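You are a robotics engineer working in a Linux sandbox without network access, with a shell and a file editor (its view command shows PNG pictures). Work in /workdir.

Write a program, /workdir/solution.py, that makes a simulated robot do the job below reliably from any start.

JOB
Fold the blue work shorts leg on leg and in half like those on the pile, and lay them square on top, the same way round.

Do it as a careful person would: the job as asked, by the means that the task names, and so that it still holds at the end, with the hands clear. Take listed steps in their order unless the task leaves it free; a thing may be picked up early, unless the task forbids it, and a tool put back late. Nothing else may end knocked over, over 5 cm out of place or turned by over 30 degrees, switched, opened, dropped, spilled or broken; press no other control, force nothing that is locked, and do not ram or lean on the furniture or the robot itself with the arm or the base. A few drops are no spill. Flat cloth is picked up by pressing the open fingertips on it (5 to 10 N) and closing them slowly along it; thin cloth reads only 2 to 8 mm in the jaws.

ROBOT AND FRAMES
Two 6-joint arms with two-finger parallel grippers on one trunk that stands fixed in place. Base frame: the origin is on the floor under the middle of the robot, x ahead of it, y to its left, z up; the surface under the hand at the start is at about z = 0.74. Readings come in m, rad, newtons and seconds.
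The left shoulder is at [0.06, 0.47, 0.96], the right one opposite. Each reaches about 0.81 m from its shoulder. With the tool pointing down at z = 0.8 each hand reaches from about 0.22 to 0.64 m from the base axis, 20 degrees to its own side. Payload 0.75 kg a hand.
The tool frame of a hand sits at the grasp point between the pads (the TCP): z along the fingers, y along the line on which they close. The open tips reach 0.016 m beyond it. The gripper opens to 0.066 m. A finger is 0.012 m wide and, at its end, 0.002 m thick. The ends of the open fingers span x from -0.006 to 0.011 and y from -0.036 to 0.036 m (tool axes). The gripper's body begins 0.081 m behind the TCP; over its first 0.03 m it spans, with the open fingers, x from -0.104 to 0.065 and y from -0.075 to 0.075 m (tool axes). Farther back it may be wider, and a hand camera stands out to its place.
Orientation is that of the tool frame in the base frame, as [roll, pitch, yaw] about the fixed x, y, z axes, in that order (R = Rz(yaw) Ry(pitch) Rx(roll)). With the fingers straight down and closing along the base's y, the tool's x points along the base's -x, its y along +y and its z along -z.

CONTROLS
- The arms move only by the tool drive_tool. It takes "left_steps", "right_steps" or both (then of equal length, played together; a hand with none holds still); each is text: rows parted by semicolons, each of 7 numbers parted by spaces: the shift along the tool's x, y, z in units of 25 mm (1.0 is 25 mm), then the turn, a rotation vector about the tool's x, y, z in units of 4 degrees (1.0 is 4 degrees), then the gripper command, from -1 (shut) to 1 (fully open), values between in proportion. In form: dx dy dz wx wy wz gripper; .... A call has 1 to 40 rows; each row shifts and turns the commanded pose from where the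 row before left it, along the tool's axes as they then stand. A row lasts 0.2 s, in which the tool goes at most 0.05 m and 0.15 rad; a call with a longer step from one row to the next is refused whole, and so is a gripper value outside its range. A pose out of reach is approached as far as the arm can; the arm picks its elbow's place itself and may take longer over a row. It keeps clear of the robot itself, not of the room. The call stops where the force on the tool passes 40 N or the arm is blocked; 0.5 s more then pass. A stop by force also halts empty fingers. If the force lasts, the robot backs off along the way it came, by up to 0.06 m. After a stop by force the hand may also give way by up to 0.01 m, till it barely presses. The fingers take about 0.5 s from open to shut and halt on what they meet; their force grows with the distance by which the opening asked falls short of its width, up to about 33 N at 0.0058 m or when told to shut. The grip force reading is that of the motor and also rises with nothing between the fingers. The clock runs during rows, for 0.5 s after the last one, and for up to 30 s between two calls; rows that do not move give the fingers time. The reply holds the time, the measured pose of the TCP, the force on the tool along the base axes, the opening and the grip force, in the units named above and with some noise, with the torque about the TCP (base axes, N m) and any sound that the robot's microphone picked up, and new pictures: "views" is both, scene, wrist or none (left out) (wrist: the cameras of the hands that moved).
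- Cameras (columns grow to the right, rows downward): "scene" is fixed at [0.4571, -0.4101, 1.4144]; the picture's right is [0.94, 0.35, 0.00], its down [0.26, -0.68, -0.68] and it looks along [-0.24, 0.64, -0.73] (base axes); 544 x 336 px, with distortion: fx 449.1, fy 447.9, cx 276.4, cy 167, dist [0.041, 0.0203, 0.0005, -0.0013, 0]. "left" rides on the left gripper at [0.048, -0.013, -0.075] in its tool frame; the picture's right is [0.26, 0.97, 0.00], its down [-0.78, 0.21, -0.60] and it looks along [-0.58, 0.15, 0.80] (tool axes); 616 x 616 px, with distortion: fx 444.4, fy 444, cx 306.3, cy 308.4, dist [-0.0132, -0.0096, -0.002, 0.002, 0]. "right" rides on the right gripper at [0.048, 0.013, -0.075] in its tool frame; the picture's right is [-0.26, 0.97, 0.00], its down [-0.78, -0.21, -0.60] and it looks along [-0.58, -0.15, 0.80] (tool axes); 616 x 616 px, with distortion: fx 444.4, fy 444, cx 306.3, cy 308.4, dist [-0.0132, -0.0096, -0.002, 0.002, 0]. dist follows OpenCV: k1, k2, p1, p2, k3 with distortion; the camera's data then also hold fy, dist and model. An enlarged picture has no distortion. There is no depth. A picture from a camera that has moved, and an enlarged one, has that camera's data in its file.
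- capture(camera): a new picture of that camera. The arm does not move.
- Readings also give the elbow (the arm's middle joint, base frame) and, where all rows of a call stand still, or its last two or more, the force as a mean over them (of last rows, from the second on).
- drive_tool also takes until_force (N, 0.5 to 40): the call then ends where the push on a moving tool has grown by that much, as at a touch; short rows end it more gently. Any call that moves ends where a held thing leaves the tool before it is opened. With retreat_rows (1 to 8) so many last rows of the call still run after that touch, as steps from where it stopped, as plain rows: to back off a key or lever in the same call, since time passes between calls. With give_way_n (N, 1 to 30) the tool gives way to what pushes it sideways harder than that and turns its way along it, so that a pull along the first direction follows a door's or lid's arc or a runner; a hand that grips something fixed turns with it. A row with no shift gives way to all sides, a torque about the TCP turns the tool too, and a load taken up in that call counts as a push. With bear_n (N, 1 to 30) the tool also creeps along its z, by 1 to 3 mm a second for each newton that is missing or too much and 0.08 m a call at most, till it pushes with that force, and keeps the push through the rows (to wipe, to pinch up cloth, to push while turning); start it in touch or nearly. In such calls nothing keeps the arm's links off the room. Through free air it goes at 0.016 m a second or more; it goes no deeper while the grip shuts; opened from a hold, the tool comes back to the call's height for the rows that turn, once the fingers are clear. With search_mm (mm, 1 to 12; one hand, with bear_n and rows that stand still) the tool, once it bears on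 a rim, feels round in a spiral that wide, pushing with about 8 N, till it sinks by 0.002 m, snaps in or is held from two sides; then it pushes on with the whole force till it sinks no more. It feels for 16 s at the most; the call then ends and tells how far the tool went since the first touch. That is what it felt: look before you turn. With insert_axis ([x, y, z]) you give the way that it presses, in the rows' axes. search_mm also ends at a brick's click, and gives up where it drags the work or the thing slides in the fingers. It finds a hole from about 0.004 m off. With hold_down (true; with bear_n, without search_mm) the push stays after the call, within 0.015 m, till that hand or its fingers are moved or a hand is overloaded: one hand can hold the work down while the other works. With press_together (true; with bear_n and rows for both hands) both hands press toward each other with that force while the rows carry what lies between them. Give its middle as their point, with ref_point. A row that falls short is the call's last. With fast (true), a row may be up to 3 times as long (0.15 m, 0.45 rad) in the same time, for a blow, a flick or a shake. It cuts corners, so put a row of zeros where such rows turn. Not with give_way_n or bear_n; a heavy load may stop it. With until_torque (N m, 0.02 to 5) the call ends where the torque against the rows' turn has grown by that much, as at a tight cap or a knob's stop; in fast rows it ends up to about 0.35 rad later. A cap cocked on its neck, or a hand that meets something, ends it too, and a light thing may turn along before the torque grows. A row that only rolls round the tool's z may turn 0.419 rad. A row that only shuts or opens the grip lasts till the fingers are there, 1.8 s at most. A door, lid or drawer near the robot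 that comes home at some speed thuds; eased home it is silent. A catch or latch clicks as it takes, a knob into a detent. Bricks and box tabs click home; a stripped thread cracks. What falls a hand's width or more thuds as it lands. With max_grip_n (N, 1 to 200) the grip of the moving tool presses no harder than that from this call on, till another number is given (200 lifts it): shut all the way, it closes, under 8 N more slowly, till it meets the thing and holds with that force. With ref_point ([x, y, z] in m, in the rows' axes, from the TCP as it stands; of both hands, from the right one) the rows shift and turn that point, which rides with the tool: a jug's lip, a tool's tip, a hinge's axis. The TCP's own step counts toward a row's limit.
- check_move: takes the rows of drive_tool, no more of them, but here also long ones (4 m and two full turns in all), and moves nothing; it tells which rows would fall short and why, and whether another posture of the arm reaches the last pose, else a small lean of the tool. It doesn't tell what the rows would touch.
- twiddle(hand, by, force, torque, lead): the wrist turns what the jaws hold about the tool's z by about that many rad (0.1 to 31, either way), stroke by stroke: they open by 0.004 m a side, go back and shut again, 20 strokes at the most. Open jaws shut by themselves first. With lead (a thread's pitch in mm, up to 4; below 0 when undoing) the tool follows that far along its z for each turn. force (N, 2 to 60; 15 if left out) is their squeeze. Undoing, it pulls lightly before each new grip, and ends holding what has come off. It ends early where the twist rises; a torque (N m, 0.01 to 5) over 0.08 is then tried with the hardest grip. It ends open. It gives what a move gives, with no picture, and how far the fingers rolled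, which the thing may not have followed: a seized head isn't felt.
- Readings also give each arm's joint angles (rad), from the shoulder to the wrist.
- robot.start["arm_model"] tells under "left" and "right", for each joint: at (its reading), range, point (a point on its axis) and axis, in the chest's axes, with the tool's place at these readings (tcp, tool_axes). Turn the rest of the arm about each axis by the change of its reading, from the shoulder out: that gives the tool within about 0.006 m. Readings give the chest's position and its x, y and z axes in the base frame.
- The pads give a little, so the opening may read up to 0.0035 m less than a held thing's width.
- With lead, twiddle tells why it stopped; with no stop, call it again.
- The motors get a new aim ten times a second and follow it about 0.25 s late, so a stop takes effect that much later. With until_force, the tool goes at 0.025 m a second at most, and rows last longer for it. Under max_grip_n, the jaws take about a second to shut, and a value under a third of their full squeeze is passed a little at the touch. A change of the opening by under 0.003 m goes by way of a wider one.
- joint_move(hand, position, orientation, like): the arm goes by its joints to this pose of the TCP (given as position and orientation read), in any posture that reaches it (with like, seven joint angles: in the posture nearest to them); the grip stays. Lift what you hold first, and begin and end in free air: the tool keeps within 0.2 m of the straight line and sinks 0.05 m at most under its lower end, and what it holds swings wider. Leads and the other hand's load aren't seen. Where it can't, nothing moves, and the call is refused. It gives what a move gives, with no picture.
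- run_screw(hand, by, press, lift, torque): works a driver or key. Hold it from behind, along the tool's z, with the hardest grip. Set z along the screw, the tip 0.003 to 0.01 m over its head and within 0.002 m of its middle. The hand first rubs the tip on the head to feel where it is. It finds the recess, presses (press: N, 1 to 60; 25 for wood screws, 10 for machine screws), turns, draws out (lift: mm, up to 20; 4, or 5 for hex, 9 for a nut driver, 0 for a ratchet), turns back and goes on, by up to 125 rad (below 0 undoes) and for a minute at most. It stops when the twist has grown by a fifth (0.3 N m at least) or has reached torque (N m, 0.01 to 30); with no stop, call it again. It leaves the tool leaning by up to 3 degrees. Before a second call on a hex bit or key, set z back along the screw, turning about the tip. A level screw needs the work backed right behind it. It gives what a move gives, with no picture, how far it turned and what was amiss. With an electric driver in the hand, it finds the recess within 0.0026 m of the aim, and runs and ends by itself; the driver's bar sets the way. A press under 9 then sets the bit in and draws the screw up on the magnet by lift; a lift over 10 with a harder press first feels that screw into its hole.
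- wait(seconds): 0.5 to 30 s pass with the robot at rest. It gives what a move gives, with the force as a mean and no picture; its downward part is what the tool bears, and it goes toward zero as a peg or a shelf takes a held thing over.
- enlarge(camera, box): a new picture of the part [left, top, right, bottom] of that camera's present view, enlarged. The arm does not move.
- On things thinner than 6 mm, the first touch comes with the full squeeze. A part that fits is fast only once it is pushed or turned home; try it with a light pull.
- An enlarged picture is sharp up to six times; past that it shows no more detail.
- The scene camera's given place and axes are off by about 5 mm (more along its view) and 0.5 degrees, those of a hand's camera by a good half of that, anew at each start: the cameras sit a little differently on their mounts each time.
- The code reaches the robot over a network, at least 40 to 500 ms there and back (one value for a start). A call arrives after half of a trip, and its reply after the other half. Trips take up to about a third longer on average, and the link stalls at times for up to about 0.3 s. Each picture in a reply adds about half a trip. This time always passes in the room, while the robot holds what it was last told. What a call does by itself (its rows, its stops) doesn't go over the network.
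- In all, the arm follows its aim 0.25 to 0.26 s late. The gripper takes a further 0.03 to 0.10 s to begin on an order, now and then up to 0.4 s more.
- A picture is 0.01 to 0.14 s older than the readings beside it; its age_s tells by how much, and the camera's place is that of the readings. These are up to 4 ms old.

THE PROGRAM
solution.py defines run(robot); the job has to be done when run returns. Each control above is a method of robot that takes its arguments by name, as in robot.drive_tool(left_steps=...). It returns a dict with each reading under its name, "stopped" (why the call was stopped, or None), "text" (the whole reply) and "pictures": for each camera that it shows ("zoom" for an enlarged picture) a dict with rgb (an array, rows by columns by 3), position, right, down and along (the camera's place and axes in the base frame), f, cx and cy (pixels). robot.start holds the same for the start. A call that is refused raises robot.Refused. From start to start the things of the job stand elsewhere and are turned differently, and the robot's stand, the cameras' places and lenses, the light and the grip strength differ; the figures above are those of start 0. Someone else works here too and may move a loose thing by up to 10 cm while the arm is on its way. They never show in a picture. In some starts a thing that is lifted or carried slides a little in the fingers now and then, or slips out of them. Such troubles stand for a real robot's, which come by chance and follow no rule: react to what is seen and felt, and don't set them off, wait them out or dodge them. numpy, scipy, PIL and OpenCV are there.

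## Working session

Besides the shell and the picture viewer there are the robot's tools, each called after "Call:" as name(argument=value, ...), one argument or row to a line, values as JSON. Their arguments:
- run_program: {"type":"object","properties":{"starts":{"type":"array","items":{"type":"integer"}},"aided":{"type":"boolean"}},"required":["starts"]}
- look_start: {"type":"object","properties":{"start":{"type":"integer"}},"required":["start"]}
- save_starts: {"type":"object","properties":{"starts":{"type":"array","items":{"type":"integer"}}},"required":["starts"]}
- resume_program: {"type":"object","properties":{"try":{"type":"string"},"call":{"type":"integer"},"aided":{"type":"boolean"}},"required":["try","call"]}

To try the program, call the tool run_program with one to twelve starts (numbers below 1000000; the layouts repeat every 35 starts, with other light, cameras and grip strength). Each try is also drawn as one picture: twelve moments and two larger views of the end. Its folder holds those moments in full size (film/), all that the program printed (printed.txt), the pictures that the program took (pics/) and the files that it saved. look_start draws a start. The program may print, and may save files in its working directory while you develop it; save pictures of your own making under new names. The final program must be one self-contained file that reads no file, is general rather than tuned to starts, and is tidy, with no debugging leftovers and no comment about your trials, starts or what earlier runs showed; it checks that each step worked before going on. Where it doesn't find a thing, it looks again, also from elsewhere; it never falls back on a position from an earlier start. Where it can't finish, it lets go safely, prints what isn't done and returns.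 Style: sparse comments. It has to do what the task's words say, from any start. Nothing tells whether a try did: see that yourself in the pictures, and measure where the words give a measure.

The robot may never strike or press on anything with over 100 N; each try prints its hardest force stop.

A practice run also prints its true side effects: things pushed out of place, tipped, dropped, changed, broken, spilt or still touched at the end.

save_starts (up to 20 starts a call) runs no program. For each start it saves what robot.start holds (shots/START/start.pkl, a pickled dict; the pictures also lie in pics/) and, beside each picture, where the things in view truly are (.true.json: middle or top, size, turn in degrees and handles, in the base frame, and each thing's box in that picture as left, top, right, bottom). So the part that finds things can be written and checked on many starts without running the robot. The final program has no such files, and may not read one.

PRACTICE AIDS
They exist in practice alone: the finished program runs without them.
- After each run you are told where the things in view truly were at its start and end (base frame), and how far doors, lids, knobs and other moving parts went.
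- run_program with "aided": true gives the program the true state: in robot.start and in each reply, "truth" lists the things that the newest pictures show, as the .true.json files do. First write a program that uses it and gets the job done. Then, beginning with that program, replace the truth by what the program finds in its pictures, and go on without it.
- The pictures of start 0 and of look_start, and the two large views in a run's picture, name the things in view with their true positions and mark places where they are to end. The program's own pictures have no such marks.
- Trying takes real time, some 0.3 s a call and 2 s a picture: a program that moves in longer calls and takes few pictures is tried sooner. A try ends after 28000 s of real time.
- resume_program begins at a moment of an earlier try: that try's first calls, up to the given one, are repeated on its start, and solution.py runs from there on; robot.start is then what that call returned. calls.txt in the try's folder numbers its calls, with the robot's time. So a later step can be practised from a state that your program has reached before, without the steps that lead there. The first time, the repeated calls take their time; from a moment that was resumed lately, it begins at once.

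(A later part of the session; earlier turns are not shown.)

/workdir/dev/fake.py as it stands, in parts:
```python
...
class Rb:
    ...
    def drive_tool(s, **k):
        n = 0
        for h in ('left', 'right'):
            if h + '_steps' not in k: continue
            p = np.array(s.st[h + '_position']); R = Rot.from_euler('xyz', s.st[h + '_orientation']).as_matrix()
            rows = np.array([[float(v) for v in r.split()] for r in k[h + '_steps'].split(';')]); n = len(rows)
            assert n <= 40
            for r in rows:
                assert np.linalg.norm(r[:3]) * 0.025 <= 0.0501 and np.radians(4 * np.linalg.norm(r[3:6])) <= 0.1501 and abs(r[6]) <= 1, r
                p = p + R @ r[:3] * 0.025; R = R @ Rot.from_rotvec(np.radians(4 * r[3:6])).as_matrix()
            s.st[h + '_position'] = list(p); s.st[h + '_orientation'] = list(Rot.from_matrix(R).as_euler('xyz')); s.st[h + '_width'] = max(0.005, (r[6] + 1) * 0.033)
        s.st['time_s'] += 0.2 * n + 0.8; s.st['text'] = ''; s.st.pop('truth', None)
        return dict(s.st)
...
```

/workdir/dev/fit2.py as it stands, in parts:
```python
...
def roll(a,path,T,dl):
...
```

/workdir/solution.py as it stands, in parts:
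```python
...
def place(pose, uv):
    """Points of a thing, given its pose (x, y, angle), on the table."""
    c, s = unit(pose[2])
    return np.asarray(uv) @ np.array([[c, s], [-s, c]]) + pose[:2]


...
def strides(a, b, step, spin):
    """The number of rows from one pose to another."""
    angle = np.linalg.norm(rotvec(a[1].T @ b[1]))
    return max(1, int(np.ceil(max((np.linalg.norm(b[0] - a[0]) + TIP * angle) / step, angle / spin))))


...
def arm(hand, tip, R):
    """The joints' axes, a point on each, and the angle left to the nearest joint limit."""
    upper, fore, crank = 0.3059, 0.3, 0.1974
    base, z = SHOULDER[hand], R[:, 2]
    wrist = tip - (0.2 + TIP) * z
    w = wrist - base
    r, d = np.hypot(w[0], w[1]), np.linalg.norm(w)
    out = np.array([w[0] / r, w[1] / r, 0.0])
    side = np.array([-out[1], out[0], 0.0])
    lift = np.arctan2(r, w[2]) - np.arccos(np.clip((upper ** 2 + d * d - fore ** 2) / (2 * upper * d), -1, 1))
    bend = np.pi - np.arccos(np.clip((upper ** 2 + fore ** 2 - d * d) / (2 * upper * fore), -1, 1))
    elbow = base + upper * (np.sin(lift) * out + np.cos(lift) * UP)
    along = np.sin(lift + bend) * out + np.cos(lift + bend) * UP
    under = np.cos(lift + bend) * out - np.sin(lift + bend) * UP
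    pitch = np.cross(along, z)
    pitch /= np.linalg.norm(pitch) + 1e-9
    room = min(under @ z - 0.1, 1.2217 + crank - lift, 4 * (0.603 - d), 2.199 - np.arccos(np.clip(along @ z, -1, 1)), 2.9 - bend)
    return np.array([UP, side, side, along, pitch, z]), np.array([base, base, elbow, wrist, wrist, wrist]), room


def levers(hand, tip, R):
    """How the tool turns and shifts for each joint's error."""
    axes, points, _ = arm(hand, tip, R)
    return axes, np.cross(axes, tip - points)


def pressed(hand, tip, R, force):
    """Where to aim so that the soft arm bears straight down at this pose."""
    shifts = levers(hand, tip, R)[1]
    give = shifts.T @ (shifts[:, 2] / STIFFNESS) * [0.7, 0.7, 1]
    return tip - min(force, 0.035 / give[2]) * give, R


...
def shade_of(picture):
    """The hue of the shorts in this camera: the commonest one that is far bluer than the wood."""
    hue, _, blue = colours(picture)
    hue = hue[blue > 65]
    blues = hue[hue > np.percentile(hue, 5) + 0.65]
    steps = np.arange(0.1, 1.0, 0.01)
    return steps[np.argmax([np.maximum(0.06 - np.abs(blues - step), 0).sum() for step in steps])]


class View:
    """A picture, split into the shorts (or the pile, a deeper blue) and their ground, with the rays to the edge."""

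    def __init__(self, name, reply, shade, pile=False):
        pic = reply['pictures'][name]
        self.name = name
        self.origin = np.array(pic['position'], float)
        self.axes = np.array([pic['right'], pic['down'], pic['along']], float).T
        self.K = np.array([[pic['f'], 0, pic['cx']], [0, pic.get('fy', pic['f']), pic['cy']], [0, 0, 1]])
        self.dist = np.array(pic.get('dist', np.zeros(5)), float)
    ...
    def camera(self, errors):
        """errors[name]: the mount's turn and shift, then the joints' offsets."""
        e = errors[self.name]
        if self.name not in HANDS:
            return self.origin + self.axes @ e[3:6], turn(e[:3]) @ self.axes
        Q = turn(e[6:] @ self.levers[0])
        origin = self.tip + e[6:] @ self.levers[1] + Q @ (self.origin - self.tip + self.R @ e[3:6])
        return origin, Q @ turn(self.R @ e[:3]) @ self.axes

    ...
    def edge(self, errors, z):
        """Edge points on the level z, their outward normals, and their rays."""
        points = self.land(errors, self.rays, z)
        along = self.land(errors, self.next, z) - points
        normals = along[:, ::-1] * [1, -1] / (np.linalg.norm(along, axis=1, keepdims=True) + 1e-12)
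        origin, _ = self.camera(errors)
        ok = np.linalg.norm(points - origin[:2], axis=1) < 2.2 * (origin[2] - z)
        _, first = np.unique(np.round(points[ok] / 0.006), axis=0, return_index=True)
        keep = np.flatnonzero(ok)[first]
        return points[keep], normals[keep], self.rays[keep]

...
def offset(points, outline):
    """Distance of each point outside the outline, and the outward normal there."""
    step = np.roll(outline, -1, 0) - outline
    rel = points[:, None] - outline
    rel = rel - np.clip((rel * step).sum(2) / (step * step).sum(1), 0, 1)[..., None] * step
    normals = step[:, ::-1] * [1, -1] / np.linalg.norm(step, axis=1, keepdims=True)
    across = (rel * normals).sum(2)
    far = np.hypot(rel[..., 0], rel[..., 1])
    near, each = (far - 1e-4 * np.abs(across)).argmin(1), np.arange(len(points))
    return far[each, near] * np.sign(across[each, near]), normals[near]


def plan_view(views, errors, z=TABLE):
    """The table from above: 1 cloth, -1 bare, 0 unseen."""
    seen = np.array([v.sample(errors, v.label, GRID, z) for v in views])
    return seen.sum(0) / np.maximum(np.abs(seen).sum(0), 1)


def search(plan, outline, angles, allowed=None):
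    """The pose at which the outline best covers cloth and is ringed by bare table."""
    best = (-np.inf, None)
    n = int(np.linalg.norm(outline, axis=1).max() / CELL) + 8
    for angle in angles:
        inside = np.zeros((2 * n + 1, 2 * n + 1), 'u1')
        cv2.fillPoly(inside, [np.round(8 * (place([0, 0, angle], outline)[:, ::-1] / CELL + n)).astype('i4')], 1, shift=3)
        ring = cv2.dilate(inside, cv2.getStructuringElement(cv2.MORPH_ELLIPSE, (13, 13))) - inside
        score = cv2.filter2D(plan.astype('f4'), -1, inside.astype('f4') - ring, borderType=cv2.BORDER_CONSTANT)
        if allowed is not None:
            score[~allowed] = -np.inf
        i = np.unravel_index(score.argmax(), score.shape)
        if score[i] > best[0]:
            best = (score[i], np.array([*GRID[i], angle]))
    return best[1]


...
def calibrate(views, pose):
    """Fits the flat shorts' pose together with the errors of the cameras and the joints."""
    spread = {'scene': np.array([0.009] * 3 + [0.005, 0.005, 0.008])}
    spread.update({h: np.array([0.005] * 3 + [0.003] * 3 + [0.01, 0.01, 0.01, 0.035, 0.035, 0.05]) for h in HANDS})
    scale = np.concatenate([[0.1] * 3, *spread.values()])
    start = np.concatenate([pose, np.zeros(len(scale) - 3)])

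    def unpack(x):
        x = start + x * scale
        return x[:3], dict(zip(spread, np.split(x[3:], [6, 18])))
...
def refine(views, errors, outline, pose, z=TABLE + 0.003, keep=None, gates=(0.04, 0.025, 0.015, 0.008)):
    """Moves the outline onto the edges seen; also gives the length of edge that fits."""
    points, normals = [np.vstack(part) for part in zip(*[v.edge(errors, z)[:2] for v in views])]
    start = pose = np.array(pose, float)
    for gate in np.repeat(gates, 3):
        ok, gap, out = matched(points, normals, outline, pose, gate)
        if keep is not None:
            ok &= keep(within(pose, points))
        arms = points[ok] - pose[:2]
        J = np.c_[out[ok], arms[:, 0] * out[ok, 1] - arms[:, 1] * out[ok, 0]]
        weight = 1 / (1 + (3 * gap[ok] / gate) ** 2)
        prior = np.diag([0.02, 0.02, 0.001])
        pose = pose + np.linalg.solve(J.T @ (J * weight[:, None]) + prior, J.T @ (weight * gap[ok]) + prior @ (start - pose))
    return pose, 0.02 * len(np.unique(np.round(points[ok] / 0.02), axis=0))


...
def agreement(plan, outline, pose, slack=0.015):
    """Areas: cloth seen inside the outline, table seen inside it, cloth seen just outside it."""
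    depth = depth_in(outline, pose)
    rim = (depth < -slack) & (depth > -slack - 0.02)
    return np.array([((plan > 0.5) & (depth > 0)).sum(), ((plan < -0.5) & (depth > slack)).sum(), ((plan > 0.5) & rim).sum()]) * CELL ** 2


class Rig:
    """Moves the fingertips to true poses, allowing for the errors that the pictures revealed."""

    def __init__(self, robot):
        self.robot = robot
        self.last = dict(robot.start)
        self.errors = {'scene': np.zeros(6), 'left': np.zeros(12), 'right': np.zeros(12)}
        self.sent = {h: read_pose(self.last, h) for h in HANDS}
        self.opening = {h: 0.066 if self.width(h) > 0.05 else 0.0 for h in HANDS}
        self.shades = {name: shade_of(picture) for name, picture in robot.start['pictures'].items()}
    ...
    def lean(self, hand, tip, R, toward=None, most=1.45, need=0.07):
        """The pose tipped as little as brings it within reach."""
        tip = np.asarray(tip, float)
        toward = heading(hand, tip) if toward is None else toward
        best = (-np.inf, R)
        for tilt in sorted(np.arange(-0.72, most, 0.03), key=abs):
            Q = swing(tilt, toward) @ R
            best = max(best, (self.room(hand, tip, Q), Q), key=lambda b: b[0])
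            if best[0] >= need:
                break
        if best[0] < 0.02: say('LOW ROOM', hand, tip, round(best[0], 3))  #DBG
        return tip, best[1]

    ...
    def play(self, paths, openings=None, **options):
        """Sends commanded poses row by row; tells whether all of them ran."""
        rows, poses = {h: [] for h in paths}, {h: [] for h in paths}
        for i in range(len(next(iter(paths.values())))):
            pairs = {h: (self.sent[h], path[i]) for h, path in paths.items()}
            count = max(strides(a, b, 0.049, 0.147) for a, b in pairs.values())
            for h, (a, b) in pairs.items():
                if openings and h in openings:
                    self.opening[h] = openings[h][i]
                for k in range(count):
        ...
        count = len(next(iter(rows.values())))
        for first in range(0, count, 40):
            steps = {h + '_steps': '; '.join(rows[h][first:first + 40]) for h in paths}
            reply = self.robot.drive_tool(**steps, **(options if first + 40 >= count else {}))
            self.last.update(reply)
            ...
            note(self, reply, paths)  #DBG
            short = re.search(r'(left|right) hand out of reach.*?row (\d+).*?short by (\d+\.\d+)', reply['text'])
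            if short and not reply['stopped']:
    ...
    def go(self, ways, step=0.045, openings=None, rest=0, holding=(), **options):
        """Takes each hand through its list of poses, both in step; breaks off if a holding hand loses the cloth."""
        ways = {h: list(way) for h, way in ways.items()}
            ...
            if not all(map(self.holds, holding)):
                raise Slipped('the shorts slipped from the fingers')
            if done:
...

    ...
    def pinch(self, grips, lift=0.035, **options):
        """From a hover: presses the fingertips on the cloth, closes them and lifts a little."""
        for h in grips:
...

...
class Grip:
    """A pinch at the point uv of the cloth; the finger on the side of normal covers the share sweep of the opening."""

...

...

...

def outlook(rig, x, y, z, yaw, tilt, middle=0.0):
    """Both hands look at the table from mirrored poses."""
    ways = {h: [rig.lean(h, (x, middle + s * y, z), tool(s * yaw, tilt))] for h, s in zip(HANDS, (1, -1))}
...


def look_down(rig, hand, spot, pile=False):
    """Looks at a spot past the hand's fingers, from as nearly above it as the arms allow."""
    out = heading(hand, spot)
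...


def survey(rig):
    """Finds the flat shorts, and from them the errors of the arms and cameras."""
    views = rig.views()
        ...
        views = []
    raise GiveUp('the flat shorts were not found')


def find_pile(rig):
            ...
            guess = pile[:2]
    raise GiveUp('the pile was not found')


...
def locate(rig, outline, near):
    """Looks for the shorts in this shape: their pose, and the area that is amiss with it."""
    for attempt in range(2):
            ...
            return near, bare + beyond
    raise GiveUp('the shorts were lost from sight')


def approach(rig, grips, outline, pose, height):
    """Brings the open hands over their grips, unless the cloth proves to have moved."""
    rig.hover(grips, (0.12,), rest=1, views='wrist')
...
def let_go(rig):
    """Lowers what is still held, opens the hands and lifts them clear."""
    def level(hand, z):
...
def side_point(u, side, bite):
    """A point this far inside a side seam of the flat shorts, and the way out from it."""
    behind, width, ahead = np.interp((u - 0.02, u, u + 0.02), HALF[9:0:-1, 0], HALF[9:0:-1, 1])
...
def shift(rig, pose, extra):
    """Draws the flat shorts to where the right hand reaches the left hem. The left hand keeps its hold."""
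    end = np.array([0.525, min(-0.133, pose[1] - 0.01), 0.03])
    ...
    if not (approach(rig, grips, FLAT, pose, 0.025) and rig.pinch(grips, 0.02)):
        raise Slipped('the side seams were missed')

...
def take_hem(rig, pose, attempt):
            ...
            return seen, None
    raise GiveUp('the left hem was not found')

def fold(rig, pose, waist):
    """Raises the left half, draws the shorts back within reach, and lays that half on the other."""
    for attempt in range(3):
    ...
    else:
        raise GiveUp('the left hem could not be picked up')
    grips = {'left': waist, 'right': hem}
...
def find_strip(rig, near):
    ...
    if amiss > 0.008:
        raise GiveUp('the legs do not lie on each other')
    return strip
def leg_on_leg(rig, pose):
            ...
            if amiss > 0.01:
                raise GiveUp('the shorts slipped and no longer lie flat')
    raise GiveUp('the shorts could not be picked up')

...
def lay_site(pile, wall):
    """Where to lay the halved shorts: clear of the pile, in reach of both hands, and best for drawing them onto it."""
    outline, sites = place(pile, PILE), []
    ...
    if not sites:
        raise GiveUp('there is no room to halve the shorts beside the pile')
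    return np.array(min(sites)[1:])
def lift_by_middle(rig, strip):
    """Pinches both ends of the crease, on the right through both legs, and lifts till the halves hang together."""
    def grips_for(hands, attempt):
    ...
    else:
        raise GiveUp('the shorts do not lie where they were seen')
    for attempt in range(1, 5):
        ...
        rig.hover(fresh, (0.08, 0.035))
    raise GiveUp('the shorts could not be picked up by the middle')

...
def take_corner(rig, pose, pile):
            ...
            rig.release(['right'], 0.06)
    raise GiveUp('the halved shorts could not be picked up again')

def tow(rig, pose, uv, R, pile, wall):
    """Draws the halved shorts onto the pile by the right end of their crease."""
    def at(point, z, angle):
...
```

```bash
cd /workdir; cat dev/tr.py; cat dev/dbg.py; grep -h "APPROACH" runs/*/log.txt | awk '{print $2}' | sort -n | tail -8; grep -c . /dev/null; grep -l "left the tool" runs/*/log.txt | wc -l; ls runs | wc -l
```

```text
"""paste of run text on stdin -> cloth centre in the top pile item's frame"""
import sys,re,numpy as np
out=[]
for m in re.finditer(r'at the end \(base frame, m\): blue work shorts middle \[(.*?)\]; folded work shorts middle \[(.*?)\], turned (\S+)',sys.stdin.read()):
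    c,p=[np.array(eval(g))[:2] for g in m.groups()[:2]]; a=np.radians(float(m[3])+90); d=c-p
    out.append((d@[np.cos(a),np.sin(a)],d@[-np.sin(a),np.cos(a)]))
out=np.array(out); print((out*1000).round().T, (out.mean(0)*1000).round(1), (out.std(0)*1000).round(1))
import pickle, time
np.set_printoptions(precision=3, suppress=True, linewidth=170)
LOG = open('log.txt', 'w'); CALLS = []; KEEP = {}
def say(*a): print(*a, file=LOG, flush=True)
def note(rig, reply, paths):
    import inspect
    tag = next(f.function for f in inspect.stack(0)[2:] if f.function not in ('go', 'hover', 'play', '<dictcomp>'))
    CALLS.append((tag, {k: v for k, v in reply.items() if k != 'pictures'}))
    for l in reply['text'].split('\n'):
        if any(w in l for w in ('reach', 'stop', 'sound', 'left the')): say('   !!', l[:150])
    for h in paths:
        p, R = rig.at(h)
        say(f"#{len(CALLS)} [{reply['time_s']:.1f}] {tag} {h[0]} p={p} e={((p - rig.goal(h)[0]) * 1000).round()} tilt={np.degrees(np.arccos(-R[2, 2])):.0f} F={reply[h + '_force']} w={reply[h + '_width']}")
    if reply.get('pictures'):
        KEEP.setdefault('pics', []).append((len(CALLS), tag, {**{k: v for k, v in reply.items() if k != 'pictures'}, 'pictures': {n: {**p, 'rgb': cv2.imencode('.jpg', p['rgb'], [1, 96])[1]} for n, p in reply['pictures'].items()}}))
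    KEEP['errors'] = rig.errors
def dump():
    pickle.dump((CALLS, KEEP), open('log.pkl', 'wb'))
def mark(name, pose, n): KEEP.setdefault('looks', {})[name] = (pose, list(range(len(KEEP['pics']) - n, len(KEEP['pics']))))
0.7500000000000001
0.7500000000000001
1.25
2.25
2.5
9.75
26.000000000000004
31.750000000000004
0
54
190
```

```bash
cd /workdir; python3 dev/tr.py <<'E'
truly, at the end (base frame, m): blue work shorts middle [0.367, -0.52, 0.783]; folded work shorts middle [0.38, -0.532, 0.764], turned -73.0 degrees
truly, at the end (base frame, m): blue work shorts middle [0.384, -0.436, 0.783]; folded work shorts middle [0.405, -0.454, 0.764], turned -93.0 degrees
truly, at the end (base frame, m): blue work shorts middle [0.426, -0.448, 0.783]; folded work shorts middle [0.431, -0.457, 0.764], turned -88.0 degrees
truly, at the end (base frame, m): blue work shorts middle [0.337, -0.421, 0.783]; folded work shorts middle [0.343, -0.44, 0.764], turned -85.0 degrees
truly, at the end (base frame, m): blue work shorts middle [0.407, -0.545, 0.782]; folded work shorts middle [0.419, -0.563, 0.764], turned -78.0 degrees
truly, at the end (base frame, m): blue work shorts middle [0.339, -0.542, 0.783]; folded work shorts middle [0.35, -0.556, 0.764], turned -87.0 degrees
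truly, at the end (base frame, m): blue work shorts middle [0.464, -0.621, 0.782]; folded work shorts middle [0.459, -0.628, 0.764], turned -103.0 degrees
truly, at the end (base frame, m): blue work shorts middle [0.419, -0.543, 0.783]; folded work shorts middle [0.425, -0.558, 0.764], turned -96.0 degrees
truly, at the end (base frame, m): blue work shorts middle [0.341, -0.443, 0.783]; folded work shorts middle [0.353, -0.455, 0.764], turned -92.0 degrees
truly, at the end (base frame, m): blue work shorts middle [0.34, -0.567, 0.784]; folded work shorts middle [0.364, -0.574, 0.764], turned -73.0 degrees
truly, at the end (base frame, m): blue work shorts middle [0.406, -0.573, 0.783]; folded work shorts middle [0.412, -0.585, 0.764], turned -96.0 degrees
truly, at the end (base frame, m): blue work shorts middle [0.378, -0.567, 0.782]; folded work shorts middle [0.379, -0.58, 0.764], turned -98.0 degrees
E
for d in runs/026_*; do echo "== $d"; grep -E "lifted|LOCATE|SEEN|FINAL|NOT DONE|!!|APPROACH" $d/log.txt | cut -c1-160; done; COLS=4 python3 dev/zoom.py 026 target; grep -H APPROACH runs/*/log.txt | awk '$2>9'
```

```text
[[ -9. -22.  -5.  -4.  -8. -10.   3.  -8. -12. -21.  -7.  -3.]
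 [ 15.  17.   9.  19.  20.  15.   8.  14.  12.  14.  11.  13.]] [-8.8 13.9] [6.8 3.6]
== runs/026_start739
APPROACH 0.25 0.0
   lifted {'right': 0.0025, 'left': 0.0021}
   lifted {'right': 0.0017}
LOCATE 13 [0.403 0.168 0.412] 1.6 [1064.5     7.25    0.  ]
APPROACH 0.0 18.75
   !! stopped in row 6 (left hand): the held thing left the tool; the commanded pose is now the measured one
   !! stopped in row 3 (left hand): the held thing left the tool; the commanded pose is now the measured one
   lifted {'left': 0.0069, 'right': 0.0068}
SEEN [-0.011 -0.011  0.08 ] [609.75   3.25   0.  ] 0.0067
FINAL [-0.015 -0.003] 3.4 0.64 [650.75   0.5    0.  ]
== runs/026_start741
APPROACH 0.0 0.0
   lifted {'right': 0.002, 'left': 0.0021}
   lifted {'right': 0.0018}
LOCATE 13 [0.406 0.167 0.397] 1.52 [1055.     2.5    0. ]
APPROACH 0.0 5.75
   lifted {'left': 0.0076, 'right': 0.0087}
SEEN [-0.028 -0.007  0.061] [588.5   0.    0. ] 0.0061
FINAL [-0.012  0.003] 3.7 0.56 [630.75   4.     0.  ]
== runs/026_start742
APPROACH 0.0 0.0
   lifted {'right': 0.0027, 'left': 0.0024}
   lifted {'right': 0.002}
LOCATE 13 [0.411 0.158 0.424] 1.7 [1084.25    0.      0.  ]
APPROACH 0.0 3.2500000000000004
   !! stopped in row 6 (left hand): the held thing left the tool; the commanded pose is now the measured one
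   lifted {'left': 0.0106, 'right': 0.0068}
SEEN [-0.017 -0.009  0.066] [598.75   0.     0.  ] 0.0064
FINAL [-0.002 -0.   ] 0.2 0.54 [643.     1.     0.75]
== runs/026_start744
APPROACH 0.0 0.0
   lifted {'right': 0.0024, 'left': 0.002}
   lifted {'right': 0.0019}
LOCATE 13 [0.404 0.167 0.377] 1.56 [1064.75    1.5     0.  ]
APPROACH 0.0 9.75
   !! stopped in row 7 (left hand): the held thing left the tool; the commanded pose is now the measured one
   lifted {'left': 0.0085, 'right': 0.0077}
SEEN [-0.019  0.009  0.03 ] [614.   0.   0.] 0.0069
FINAL [0.003 0.009] -0.2 0.54 [647.     1.25   2.25]
== runs/026_start745
APPROACH 0.0 0.0
   lifted {'right': 0.0029, 'left': 0.0023}
   lifted {'right': 0.0022}
LOCATE 13 [0.4   0.151 0.475] 1.6 [1085.75    0.      0.  ]
APPROACH 0.0 0.25
   !! stopped in row 8 (left hand): the held thing left the tool; the commanded pose is now the measured one
   lifted {'left': 0.0062, 'right': 0.0076}
SEEN [-0.025 -0.001  0.081] [628.   0.   0.] 0.0063
FINAL [-0.014  0.014] 1.6 0.7000000000000001 [668.25   0.     0.  ]
== runs/026_start746
APPROACH 0.0 0.0
   lifted {'right': 0.0022, 'left': 0.0024}
   lifted {'right': 0.0019}
LOCATE 13 [0.413 0.171 0.394] 1.7 [1087.75    0.      0.  ]
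APPROACH 0.0 9.25
   lifted {'left': 0.0081, 'right': 0.0083}
SEEN [-0.019 -0.011  0.114] [635.75   1.25   0.  ] 0.0069
FINAL [-0.017 -0.001] 2.2 0.52 [656.25   0.     0.  ]
== runs/026_start753
APPROACH 1.25 0.0
   lifted {'right': 0.0023, 'left': 0.0019}
   lifted {'right': 0.0021}
LOCATE 13 [0.407 0.152 0.457] 1.48 [1074.5    3.     0. ]
APPROACH 0.0 10.0
   !! stopped in row 7 (right hand): the held thing left the tool; the commanded pose is now the measured one
   lifted {'left': 0.0082, 'right': 0.0086}
SEEN [-0.009 -0.013  0.099] [653.   0.   0.] 0.0074
FINAL [ 0.002 -0.004] -3.2 0.8200000000000001 [657.5    1.5    1.75]
== runs/026_start754
APPROACH 0.0 0.0
   lifted {'right': 0.0021, 'left': 0.0024}
   lifted {'right': 0.0014}
LOCATE 13 [0.411 0.165 0.416] 1.68 [1072.5     0.25    0.  ]
APPROACH 0.0 0.7500000000000001
   lifted {'left': 0.0067, 'right': 0.0066}
SEEN [-0.011  0.002  0.035] [628.5   0.    0. ] 0.006
FINAL [-0.016 -0.   ] 0.2 0.56 [640.25   0.     0.5 ]
== runs/026_start755
APPROACH 0.0 0.0
   lifted {'right': 0.0024, 'left': 0.0023}
   lifted {'right': 0.0011}
LOCATE 13 [0.405 0.16  0.426] 1.72 [1080.    0.    0.]
APPROACH 0.0 13.5
   !! stopped in row 7 (left hand): the held thing left the tool; the commanded pose is now the measured one
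   lifted {'left': 0.0077, 'right': 0.0081}
SEEN [-0.019 -0.004  0.069] [603.   0.   0.] 0.0069
FINAL [-0.01   0.005] 2.8 0.62 [671.75   0.75   0.  ]
== runs/026_start756
APPROACH 0.0 0.0
   lifted {'right': 0.0029, 'left': 0.0029}
   lifted {'right': 0.002}
LOCATE 13 [0.401 0.148 0.479] 1.6 [1105.     0.     3.5]
APPROACH 0.0 0.0
   !! stopped in row 5 (right hand): the held thing left the tool; the commanded pose is now the measured one
   lifted {'left': 0.0064, 'right': 0.0077}
SEEN [-0.022 -0.013  0.048] [630.25   0.     0.  ] 0.0076
FINAL [-0.025 -0.001] 3.7 0.78 [666.5    0.     0.25]
== runs/026_start757
APPROACH 0.0 0.0
   lifted {'right': 0.0024, 'left': 0.0027}
   lifted {'right': 0.0017}
LOCATE 13 [0.406 0.163 0.427] 1.62 [1072.25    4.25    0.  ]
APPROACH 0.0 0.7500000000000001
   !! stopped in row 9 (right hand): the held thing left the tool; the commanded pose is now the measured one
   lifted {'left': 0.0112, 'right': 0.0063}
SEEN [-0.014 -0.005  0.034] [620.75   0.     0.  ] 0.0062
FINAL [-0.011 -0.003] -0.3 0.74 [650.5   1.    0. ]
== runs/026_start758
APPROACH 0.0 0.0
   lifted {'right': 0.0027, 'left': 0.0025}
   lifted {'right': 0.0023}
LOCATE 13 [0.407 0.171 0.418] 1.56 [1079.5     2.75    0.  ]
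APPROACH 0.0 10.75
   !! stopped in row 7 (left hand): the held thing left the tool; the commanded pose is now the measured one
   lifted {'left': 0.007, 'right': 0.0082}
SEEN [-0.024 -0.002  0.082] [642.75   0.     0.  ] 0.0063
FINAL [-0.001  0.004] 0.1 0.76 [655.75   0.     0.25]
runs/018_start6/log.txt:APPROACH 9.75 0.0
runs/019_start7/log.txt:APPROACH 26.000000000000004 27.25
runs/019_start7/log.txt:APPROACH 31.750000000000004 28.5
```

View /workdir/pics/m.png

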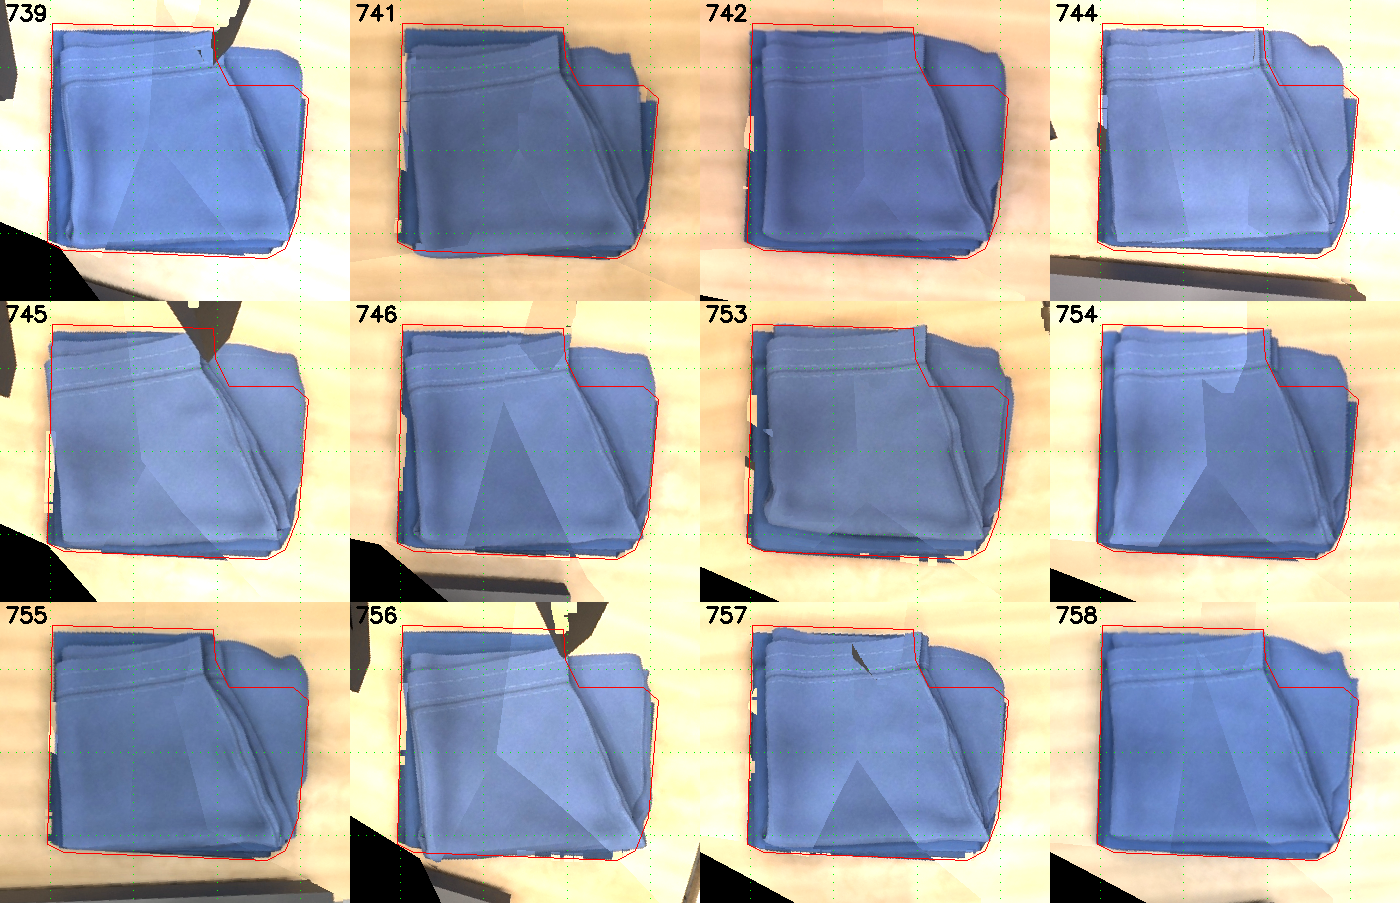

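View /workdir/runs/026_start745/film.png

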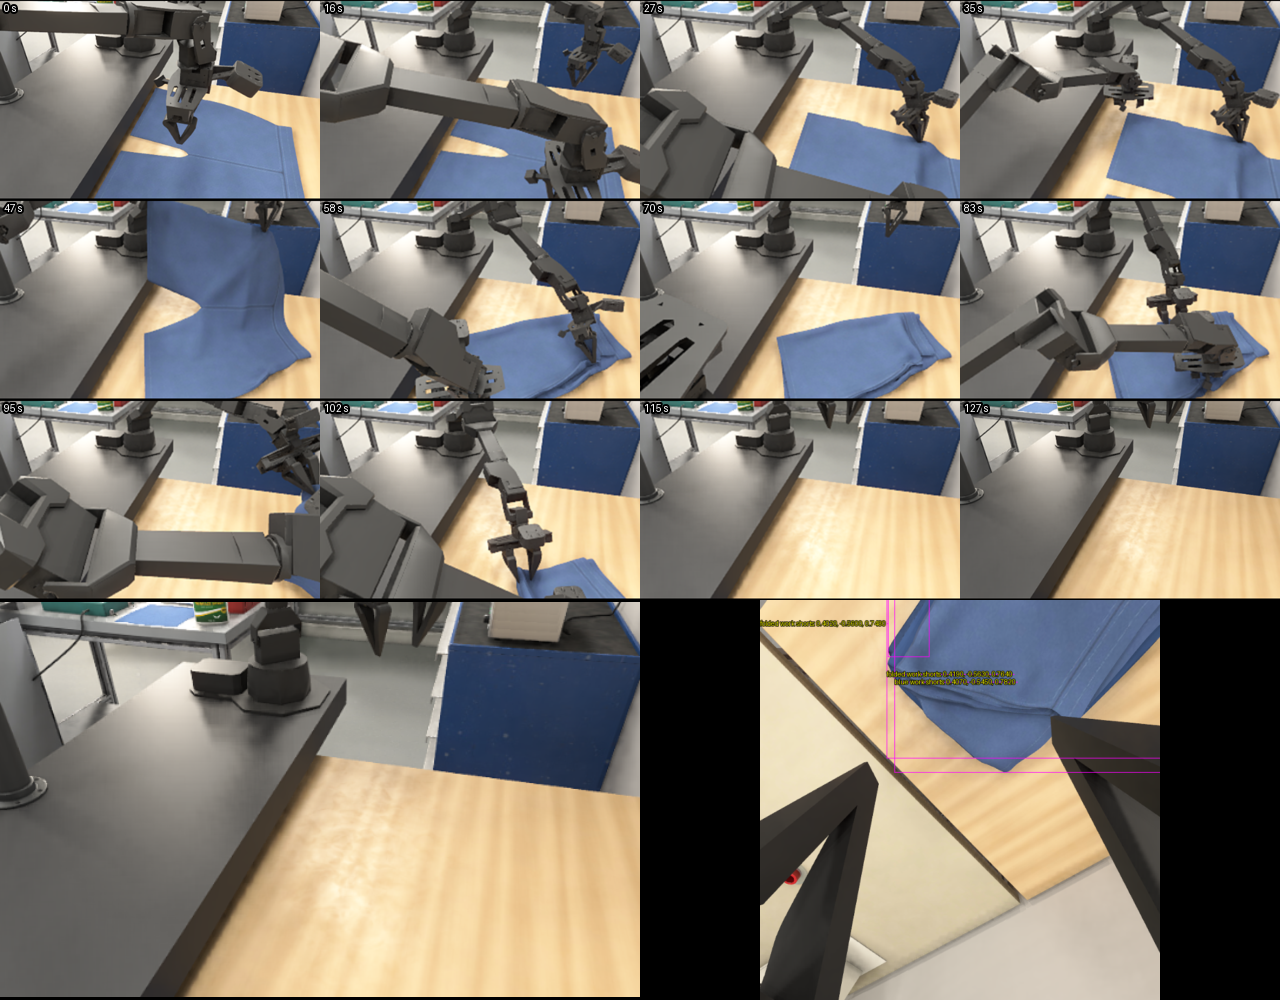

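```bash
cd /workdir; cp solution.py sol_026.py; mkdir -p v3; cat > v3/final.py <<'EOF'
"""Folds the work shorts leg on leg, then in half, and draws them square onto the pile."""
import re
from contextlib import suppress
from itertools import product

import cv2
import numpy as np
from scipy.spatial.transform import Rotation as Rot

HANDS = ('left', 'right')
SHOULDER = {'left': np.array([0.06, 0.47, 0.96]), 'right': np.array([0.06, -0.47, 0.96])}
STIFFNESS = np.array([320, 320, 320, 130, 130, 130])
TIP = 0.016
OPEN = 0.066
UP = np.array([0.0, 0.0, 1.0])

TABLE = 0.74
PILE_TOP, PILE_EDGE = 0.772, 0.76
ROOM_BEHIND = 0.38
HANG = 0.27
TWO_LAYERS = 0.0038

# Outlines and points of the shorts: u runs from the hems to the waist, v to the left.
HALF = np.array([(0.24, 0.0), (0.24, 0.198), (0.197, 0.2), (0.15, 0.227), (0.1, 0.252), (0.05, 0.269), (0.0, 0.281),
                 (-0.052, 0.288), (-0.07, 0.301), (-0.24, 0.317), (-0.24, 0.032), (-0.075, 0.017), (-0.05, 0.0)])
FLAT = np.vstack([HALF, HALF[-2:0:-1] * [1, -1]])
RIGHT_HALF = HALF[::-1] * [1, -1]
SEAM, CREASE = -0.015, 0.004
STRIP = np.array([(0.24, SEAM), (-0.05, SEAM), (-0.075, -0.017), (-0.24, -0.032), *RIGHT_HALF[3:12]])
BUNDLE = np.array([(0.003, SEAM), (0.003, -0.283), (0.068, -0.3), (0.238, -0.31), (0.24, SEAM)])
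CENTRE = np.array([0.106, -0.145])
ENDS = np.array([(0.013, SEAM - 0.025), (0.013, -0.245)])
DRAG, TRAIL = np.array([0.109, -0.14]), 0.2
PILE = np.array([(0.136, -0.035), (0.141, 0.158), (-0.122, 0.164), (-0.132, 0.145), (-0.141, -0.1), (-0.13, -0.122),
                 (-0.09, -0.138), (0.05, -0.15), (0.066, -0.132), (0.066, -0.055), (0.098, -0.038)])
ON_PILE = np.array([-0.111, 0.157])

CELL = 0.005
GRID = np.stack(np.meshgrid(np.arange(0.0, 1.0, CELL), np.arange(-1.0, 0.8, CELL), indexing='ij'), -1)


class GiveUp(Exception):
    pass


class Slipped(GiveUp):
    pass


# Geometry

def unit(angle):
    return np.array([np.cos(angle), np.sin(angle)])


def bearing(v):
    return np.arctan2(v[1], v[0])


def wrap(angle):
    return (angle + np.pi) % (2 * np.pi) - np.pi


def turn(vector):
    return cv2.Rodrigues(np.asarray(vector, float))[0]


def rotvec(R):
    return Rot.from_matrix(R).as_rotvec()


def place(pose, uv):
    """Points of a thing, given its pose (x, y, angle), on the table."""
    c, s = unit(pose[2])
    return np.asarray(uv) @ np.array([[c, s], [-s, c]]) + pose[:2]


def within(pose, xy):
    c, s = unit(pose[2])
    return (np.asarray(xy) - pose[:2]) @ np.array([[c, -s], [s, c]])


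def offset(points, outline):
    """Distance of each point outside the outline, and the outward normal there."""
    step = np.roll(outline, -1, 0) - outline
    rel = points[:, None] - outline
    rel = rel - np.clip((rel * step).sum(2) / (step * step).sum(1), 0, 1)[..., None] * step
    normals = step[:, ::-1] * [1, -1] / np.linalg.norm(step, axis=1, keepdims=True)
    across = (rel * normals).sum(2)
    far = np.hypot(rel[..., 0], rel[..., 1])
    near, each = (far - 1e-4 * np.abs(across)).argmin(1), np.arange(len(points))
    return far[each, near] * np.sign(across[each, near]), normals[near]


def swing(tilt, toward):
    return turn(np.array([np.sin(toward), -np.cos(toward), 0.0]) * tilt)


def tool(yaw, tilt=0.0):
    """Fingers down, closing across yaw, then tipped so that they point toward it."""
    return swing(tilt, yaw) @ turn(UP * yaw) @ np.diag([-1.0, 1.0, -1.0])


def between(a, b, share):
    return a[0] + (b[0] - a[0]) * share, a[1] @ turn(rotvec(a[1].T @ b[1]) * share)


def strides(a, b, step, spin):
    """The number of rows from one pose to another."""
    angle = np.linalg.norm(rotvec(a[1].T @ b[1]))
    return max(1, int(np.ceil(max((np.linalg.norm(b[0] - a[0]) + TIP * angle) / step, angle / spin))))


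def heading(hand, p):
    return bearing(p[:2] - SHOULDER[hand][:2])


def arm(hand, tip, R):
    """The joints' axes, a point on each, and the angle left to the nearest joint limit."""
    upper, fore, crank = 0.3059, 0.3, 0.1974
    base, z = SHOULDER[hand], R[:, 2]
    wrist = tip - (0.2 + TIP) * z
    w = wrist - base
    r, d = np.hypot(w[0], w[1]), np.linalg.norm(w)
    out = np.array([w[0] / r, w[1] / r, 0.0])
    side = np.array([-out[1], out[0], 0.0])
    lift = np.arctan2(r, w[2]) - np.arccos(np.clip((upper ** 2 + d * d - fore ** 2) / (2 * upper * d), -1, 1))
    bend = np.pi - np.arccos(np.clip((upper ** 2 + fore ** 2 - d * d) / (2 * upper * fore), -1, 1))
    elbow = base + upper * (np.sin(lift) * out + np.cos(lift) * UP)
    along = np.sin(lift + bend) * out + np.cos(lift + bend) * UP
    under = np.cos(lift + bend) * out - np.sin(lift + bend) * UP
    pitch = np.cross(along, z)
    pitch /= np.linalg.norm(pitch) + 1e-9
    flex = np.arccos(np.clip(along @ z, -1, 1))
    room = min(under @ z - 0.1, 1.2217 + crank - lift, 4 * (0.603 - d), 2.199 - flex, 2.9 - bend)
    return np.array([UP, side, side, along, pitch, z]), np.array([base, base, elbow, wrist, wrist, wrist]), room


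def levers(hand, tip, R):
    """How the tool turns and shifts for each joint's error."""
    axes, points, _ = arm(hand, tip, R)
    return axes, np.cross(axes, tip - points)


def pressed(hand, tip, R, force):
    """Where to aim so that the soft arm bears straight down at this pose."""
    shifts = levers(hand, tip, R)[1]
    give = shifts.T @ (shifts[:, 2] / STIFFNESS) * [0.7, 0.7, 1]
    return tip - min(force, 0.035 / give[2]) * give, R


def read_pose(reply, hand):
    R = Rot.from_euler('xyz', reply[hand + '_orientation']).as_matrix()
    return np.array(reply[hand + '_position']) + TIP * R[:, 2], R


# Seeing

def colours(picture):
    red, _, blue = cv2.split(cv2.GaussianBlur(picture['rgb'].astype('f4'), (0, 0), 1.0) + 4)
    return np.log(blue / red), red, blue


def shade_of(picture):
    """The hue of the shorts in this camera: the commonest one that is far bluer than the wood."""
    hue, _, blue = colours(picture)
    hue = hue[blue > 65]
    blues = hue[hue > np.percentile(hue, 5) + 0.65]
    steps = np.arange(0.1, 1.0, 0.01)
    return steps[np.argmax([np.maximum(0.06 - np.abs(blues - step), 0).sum() for step in steps])]


class View:
    """A picture, split into the shorts (or the pile, a deeper blue) and their ground, with the rays to the edge."""

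    def __init__(self, name, reply, shade, pile=False):
        pic = reply['pictures'][name]
        self.name = name
        self.origin = np.array(pic['position'], float)
        self.axes = np.array([pic['right'], pic['down'], pic['along']], float).T
        self.K = np.array([[pic['f'], 0, pic['cx']], [0, pic.get('fy', pic['f']), pic['cy']], [0, 0, 1]])
        self.dist = np.array(pic.get('dist', np.zeros(5)), float)
        if name in HANDS:
            self.tip, self.R = read_pose(reply, name)
            self.levers = levers(name, self.tip, self.R)

        hue, red, blue = colours(pic)
        wood = ((hue < shade - 0.56) & (red > 100)) | ((hue < shade - 0.42) & (red > 200))
        deep = (hue > shade + 0.09) & (blue > 50) & (name in HANDS)
        pale = (hue > shade - 0.25) & (blue > 50) & ~deep
        box = np.ones((3, 3), 'u1')
        cloth, ground = [cv2.morphologyEx(m.astype('u1'), cv2.MORPH_OPEN, box, iterations=2)
                         for m in ((deep, wood) if pile else (pale, wood | deep))]
        self.label = cloth.astype('f4') - ground

        to_cloth, to_ground = [cv2.distanceTransform(1 - m, cv2.DIST_L2, 3) for m in (cloth, ground)]
        own = (to_cloth <= to_ground).astype('u1')
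        rows, cols = np.nonzero((own > cv2.erode(own, box)) & (to_cloth + to_ground < 7))
        soft = cv2.GaussianBlur(own.astype('f4'), (0, 0), 2.0)
        out = -np.stack([cv2.Sobel(soft, -1, 1, 0)[rows, cols], cv2.Sobel(soft, -1, 0, 1)[rows, cols]], 1)
        out /= np.linalg.norm(out, axis=1, keepdims=True) + 1e-9
        pixels = np.stack([cols, rows], 1) + 0.5 * out
        self.rays, self.next_rays = self.cast(pixels), self.cast(pixels + out[:, ::-1] * [1, -1])

    def cast(self, pixels):
        if not len(pixels):
            return np.zeros((0, 3))
        flat = cv2.undistortPoints(np.asarray(pixels, float).reshape(-1, 1, 2), self.K, self.dist).reshape(-1, 2)
        return np.c_[flat, np.ones(len(flat))]

    def camera(self, errors):
        """errors[name]: the mount's turn and shift, then the joints' offsets."""
        e = errors[self.name]
        if self.name not in HANDS:
            return self.origin + self.axes @ e[3:6], turn(e[:3]) @ self.axes
        Q = turn(e[6:] @ self.levers[0])
        origin = self.tip + e[6:] @ self.levers[1] + Q @ (self.origin - self.tip + self.R @ e[3:6])
        return origin, Q @ turn(self.R @ e[:3]) @ self.axes

    def land(self, errors, rays, z):
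        origin, axes = self.camera(errors)
        d = rays @ axes.T
        return origin[:2] + d[:, :2] * ((z - origin[2]) / np.minimum(d[:, 2], -1e-3))[:, None]

    def edge(self, errors, z):
        """Edge points on the level z, their outward normals, and their rays."""
        points = self.land(errors, self.rays, z)
        along = self.land(errors, self.next_rays, z) - points
        normals = along[:, ::-1] * [1, -1] / (np.linalg.norm(along, axis=1, keepdims=True) + 1e-12)
        origin, _ = self.camera(errors)
        ok = np.linalg.norm(points - origin[:2], axis=1) < 2.2 * (origin[2] - z)
        _, first = np.unique(np.round(points[ok] / 0.006), axis=0, return_index=True)
        keep = np.flatnonzero(ok)[first]
        return points[keep], normals[keep], self.rays[keep]

    def from_above(self, errors, z):
        origin, axes = self.camera(errors)
        d = (np.concatenate([GRID, np.full(GRID.shape[:-1] + (1,), z)], -1) - origin) @ axes
        x, y = d[..., 0] / np.maximum(d[..., 2], 1e-3), d[..., 1] / np.maximum(d[..., 2], 1e-3)
        r2 = np.minimum(x * x + y * y, 1.3)
        k1, k2, p1, p2 = self.dist[:4]
        s = 1 + k1 * r2 + k2 * r2 * r2
        u = self.K[0, 2] + self.K[0, 0] * (x * s + 2 * p1 * x * y + p2 * (r2 + 2 * x * x))
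        v = self.K[1, 2] + self.K[1, 1] * (y * s + p1 * (r2 + 2 * y * y) + 2 * p2 * x * y)
        return cv2.remap(self.label, np.where(r2 < 1.3, u, -9).astype('f4'), v.astype('f4'), cv2.INTER_NEAREST)


def plan_view(views, errors, z=TABLE):
    """The table from above: 1 cloth, -1 bare, 0 unseen."""
    seen = np.array([v.from_above(errors, z) for v in views])
    return seen.sum(0) / np.maximum(np.abs(seen).sum(0), 1)


def filled(shape, cells):
    inside = np.zeros(shape, 'u1')
    cv2.fillPoly(inside, [np.round(8 * cells[:, ::-1]).astype('i4')], 1, shift=3)
    return inside


def search(plan, outline, angles):
    """The pose at which the outline best covers cloth and is ringed by bare table."""
    best = (-np.inf, None)
    n = int(np.linalg.norm(outline, axis=1).max() / CELL) + 8
    for angle in angles:
        inside = filled((2 * n + 1, 2 * n + 1), place([0, 0, angle], outline) / CELL + n)
        ring = cv2.dilate(inside, cv2.getStructuringElement(cv2.MORPH_ELLIPSE, (13, 13))) - inside
        score = cv2.filter2D(plan.astype('f4'), -1, inside.astype('f4') - ring, borderType=cv2.BORDER_CONSTANT)
        i = np.unravel_index(score.argmax(), score.shape)
        if score[i] > best[0]:
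            best = (score[i], np.array([*GRID[i], angle]))
    return best[1]


def agreement(plan, outline, pose, slack=0.015):
    """Areas: cloth seen inside the outline, table seen inside it, cloth seen just outside it."""
    inside = filled(plan.shape, (place(pose, outline) - GRID[0, 0]) / CELL)
    depth = CELL * (cv2.distanceTransform(inside, cv2.DIST_L2, 3) - cv2.distanceTransform(1 - inside, cv2.DIST_L2, 3))
    cloth, bare, rim = plan > 0.5, plan < -0.5, (depth < -slack) & (depth > -slack - 0.02)
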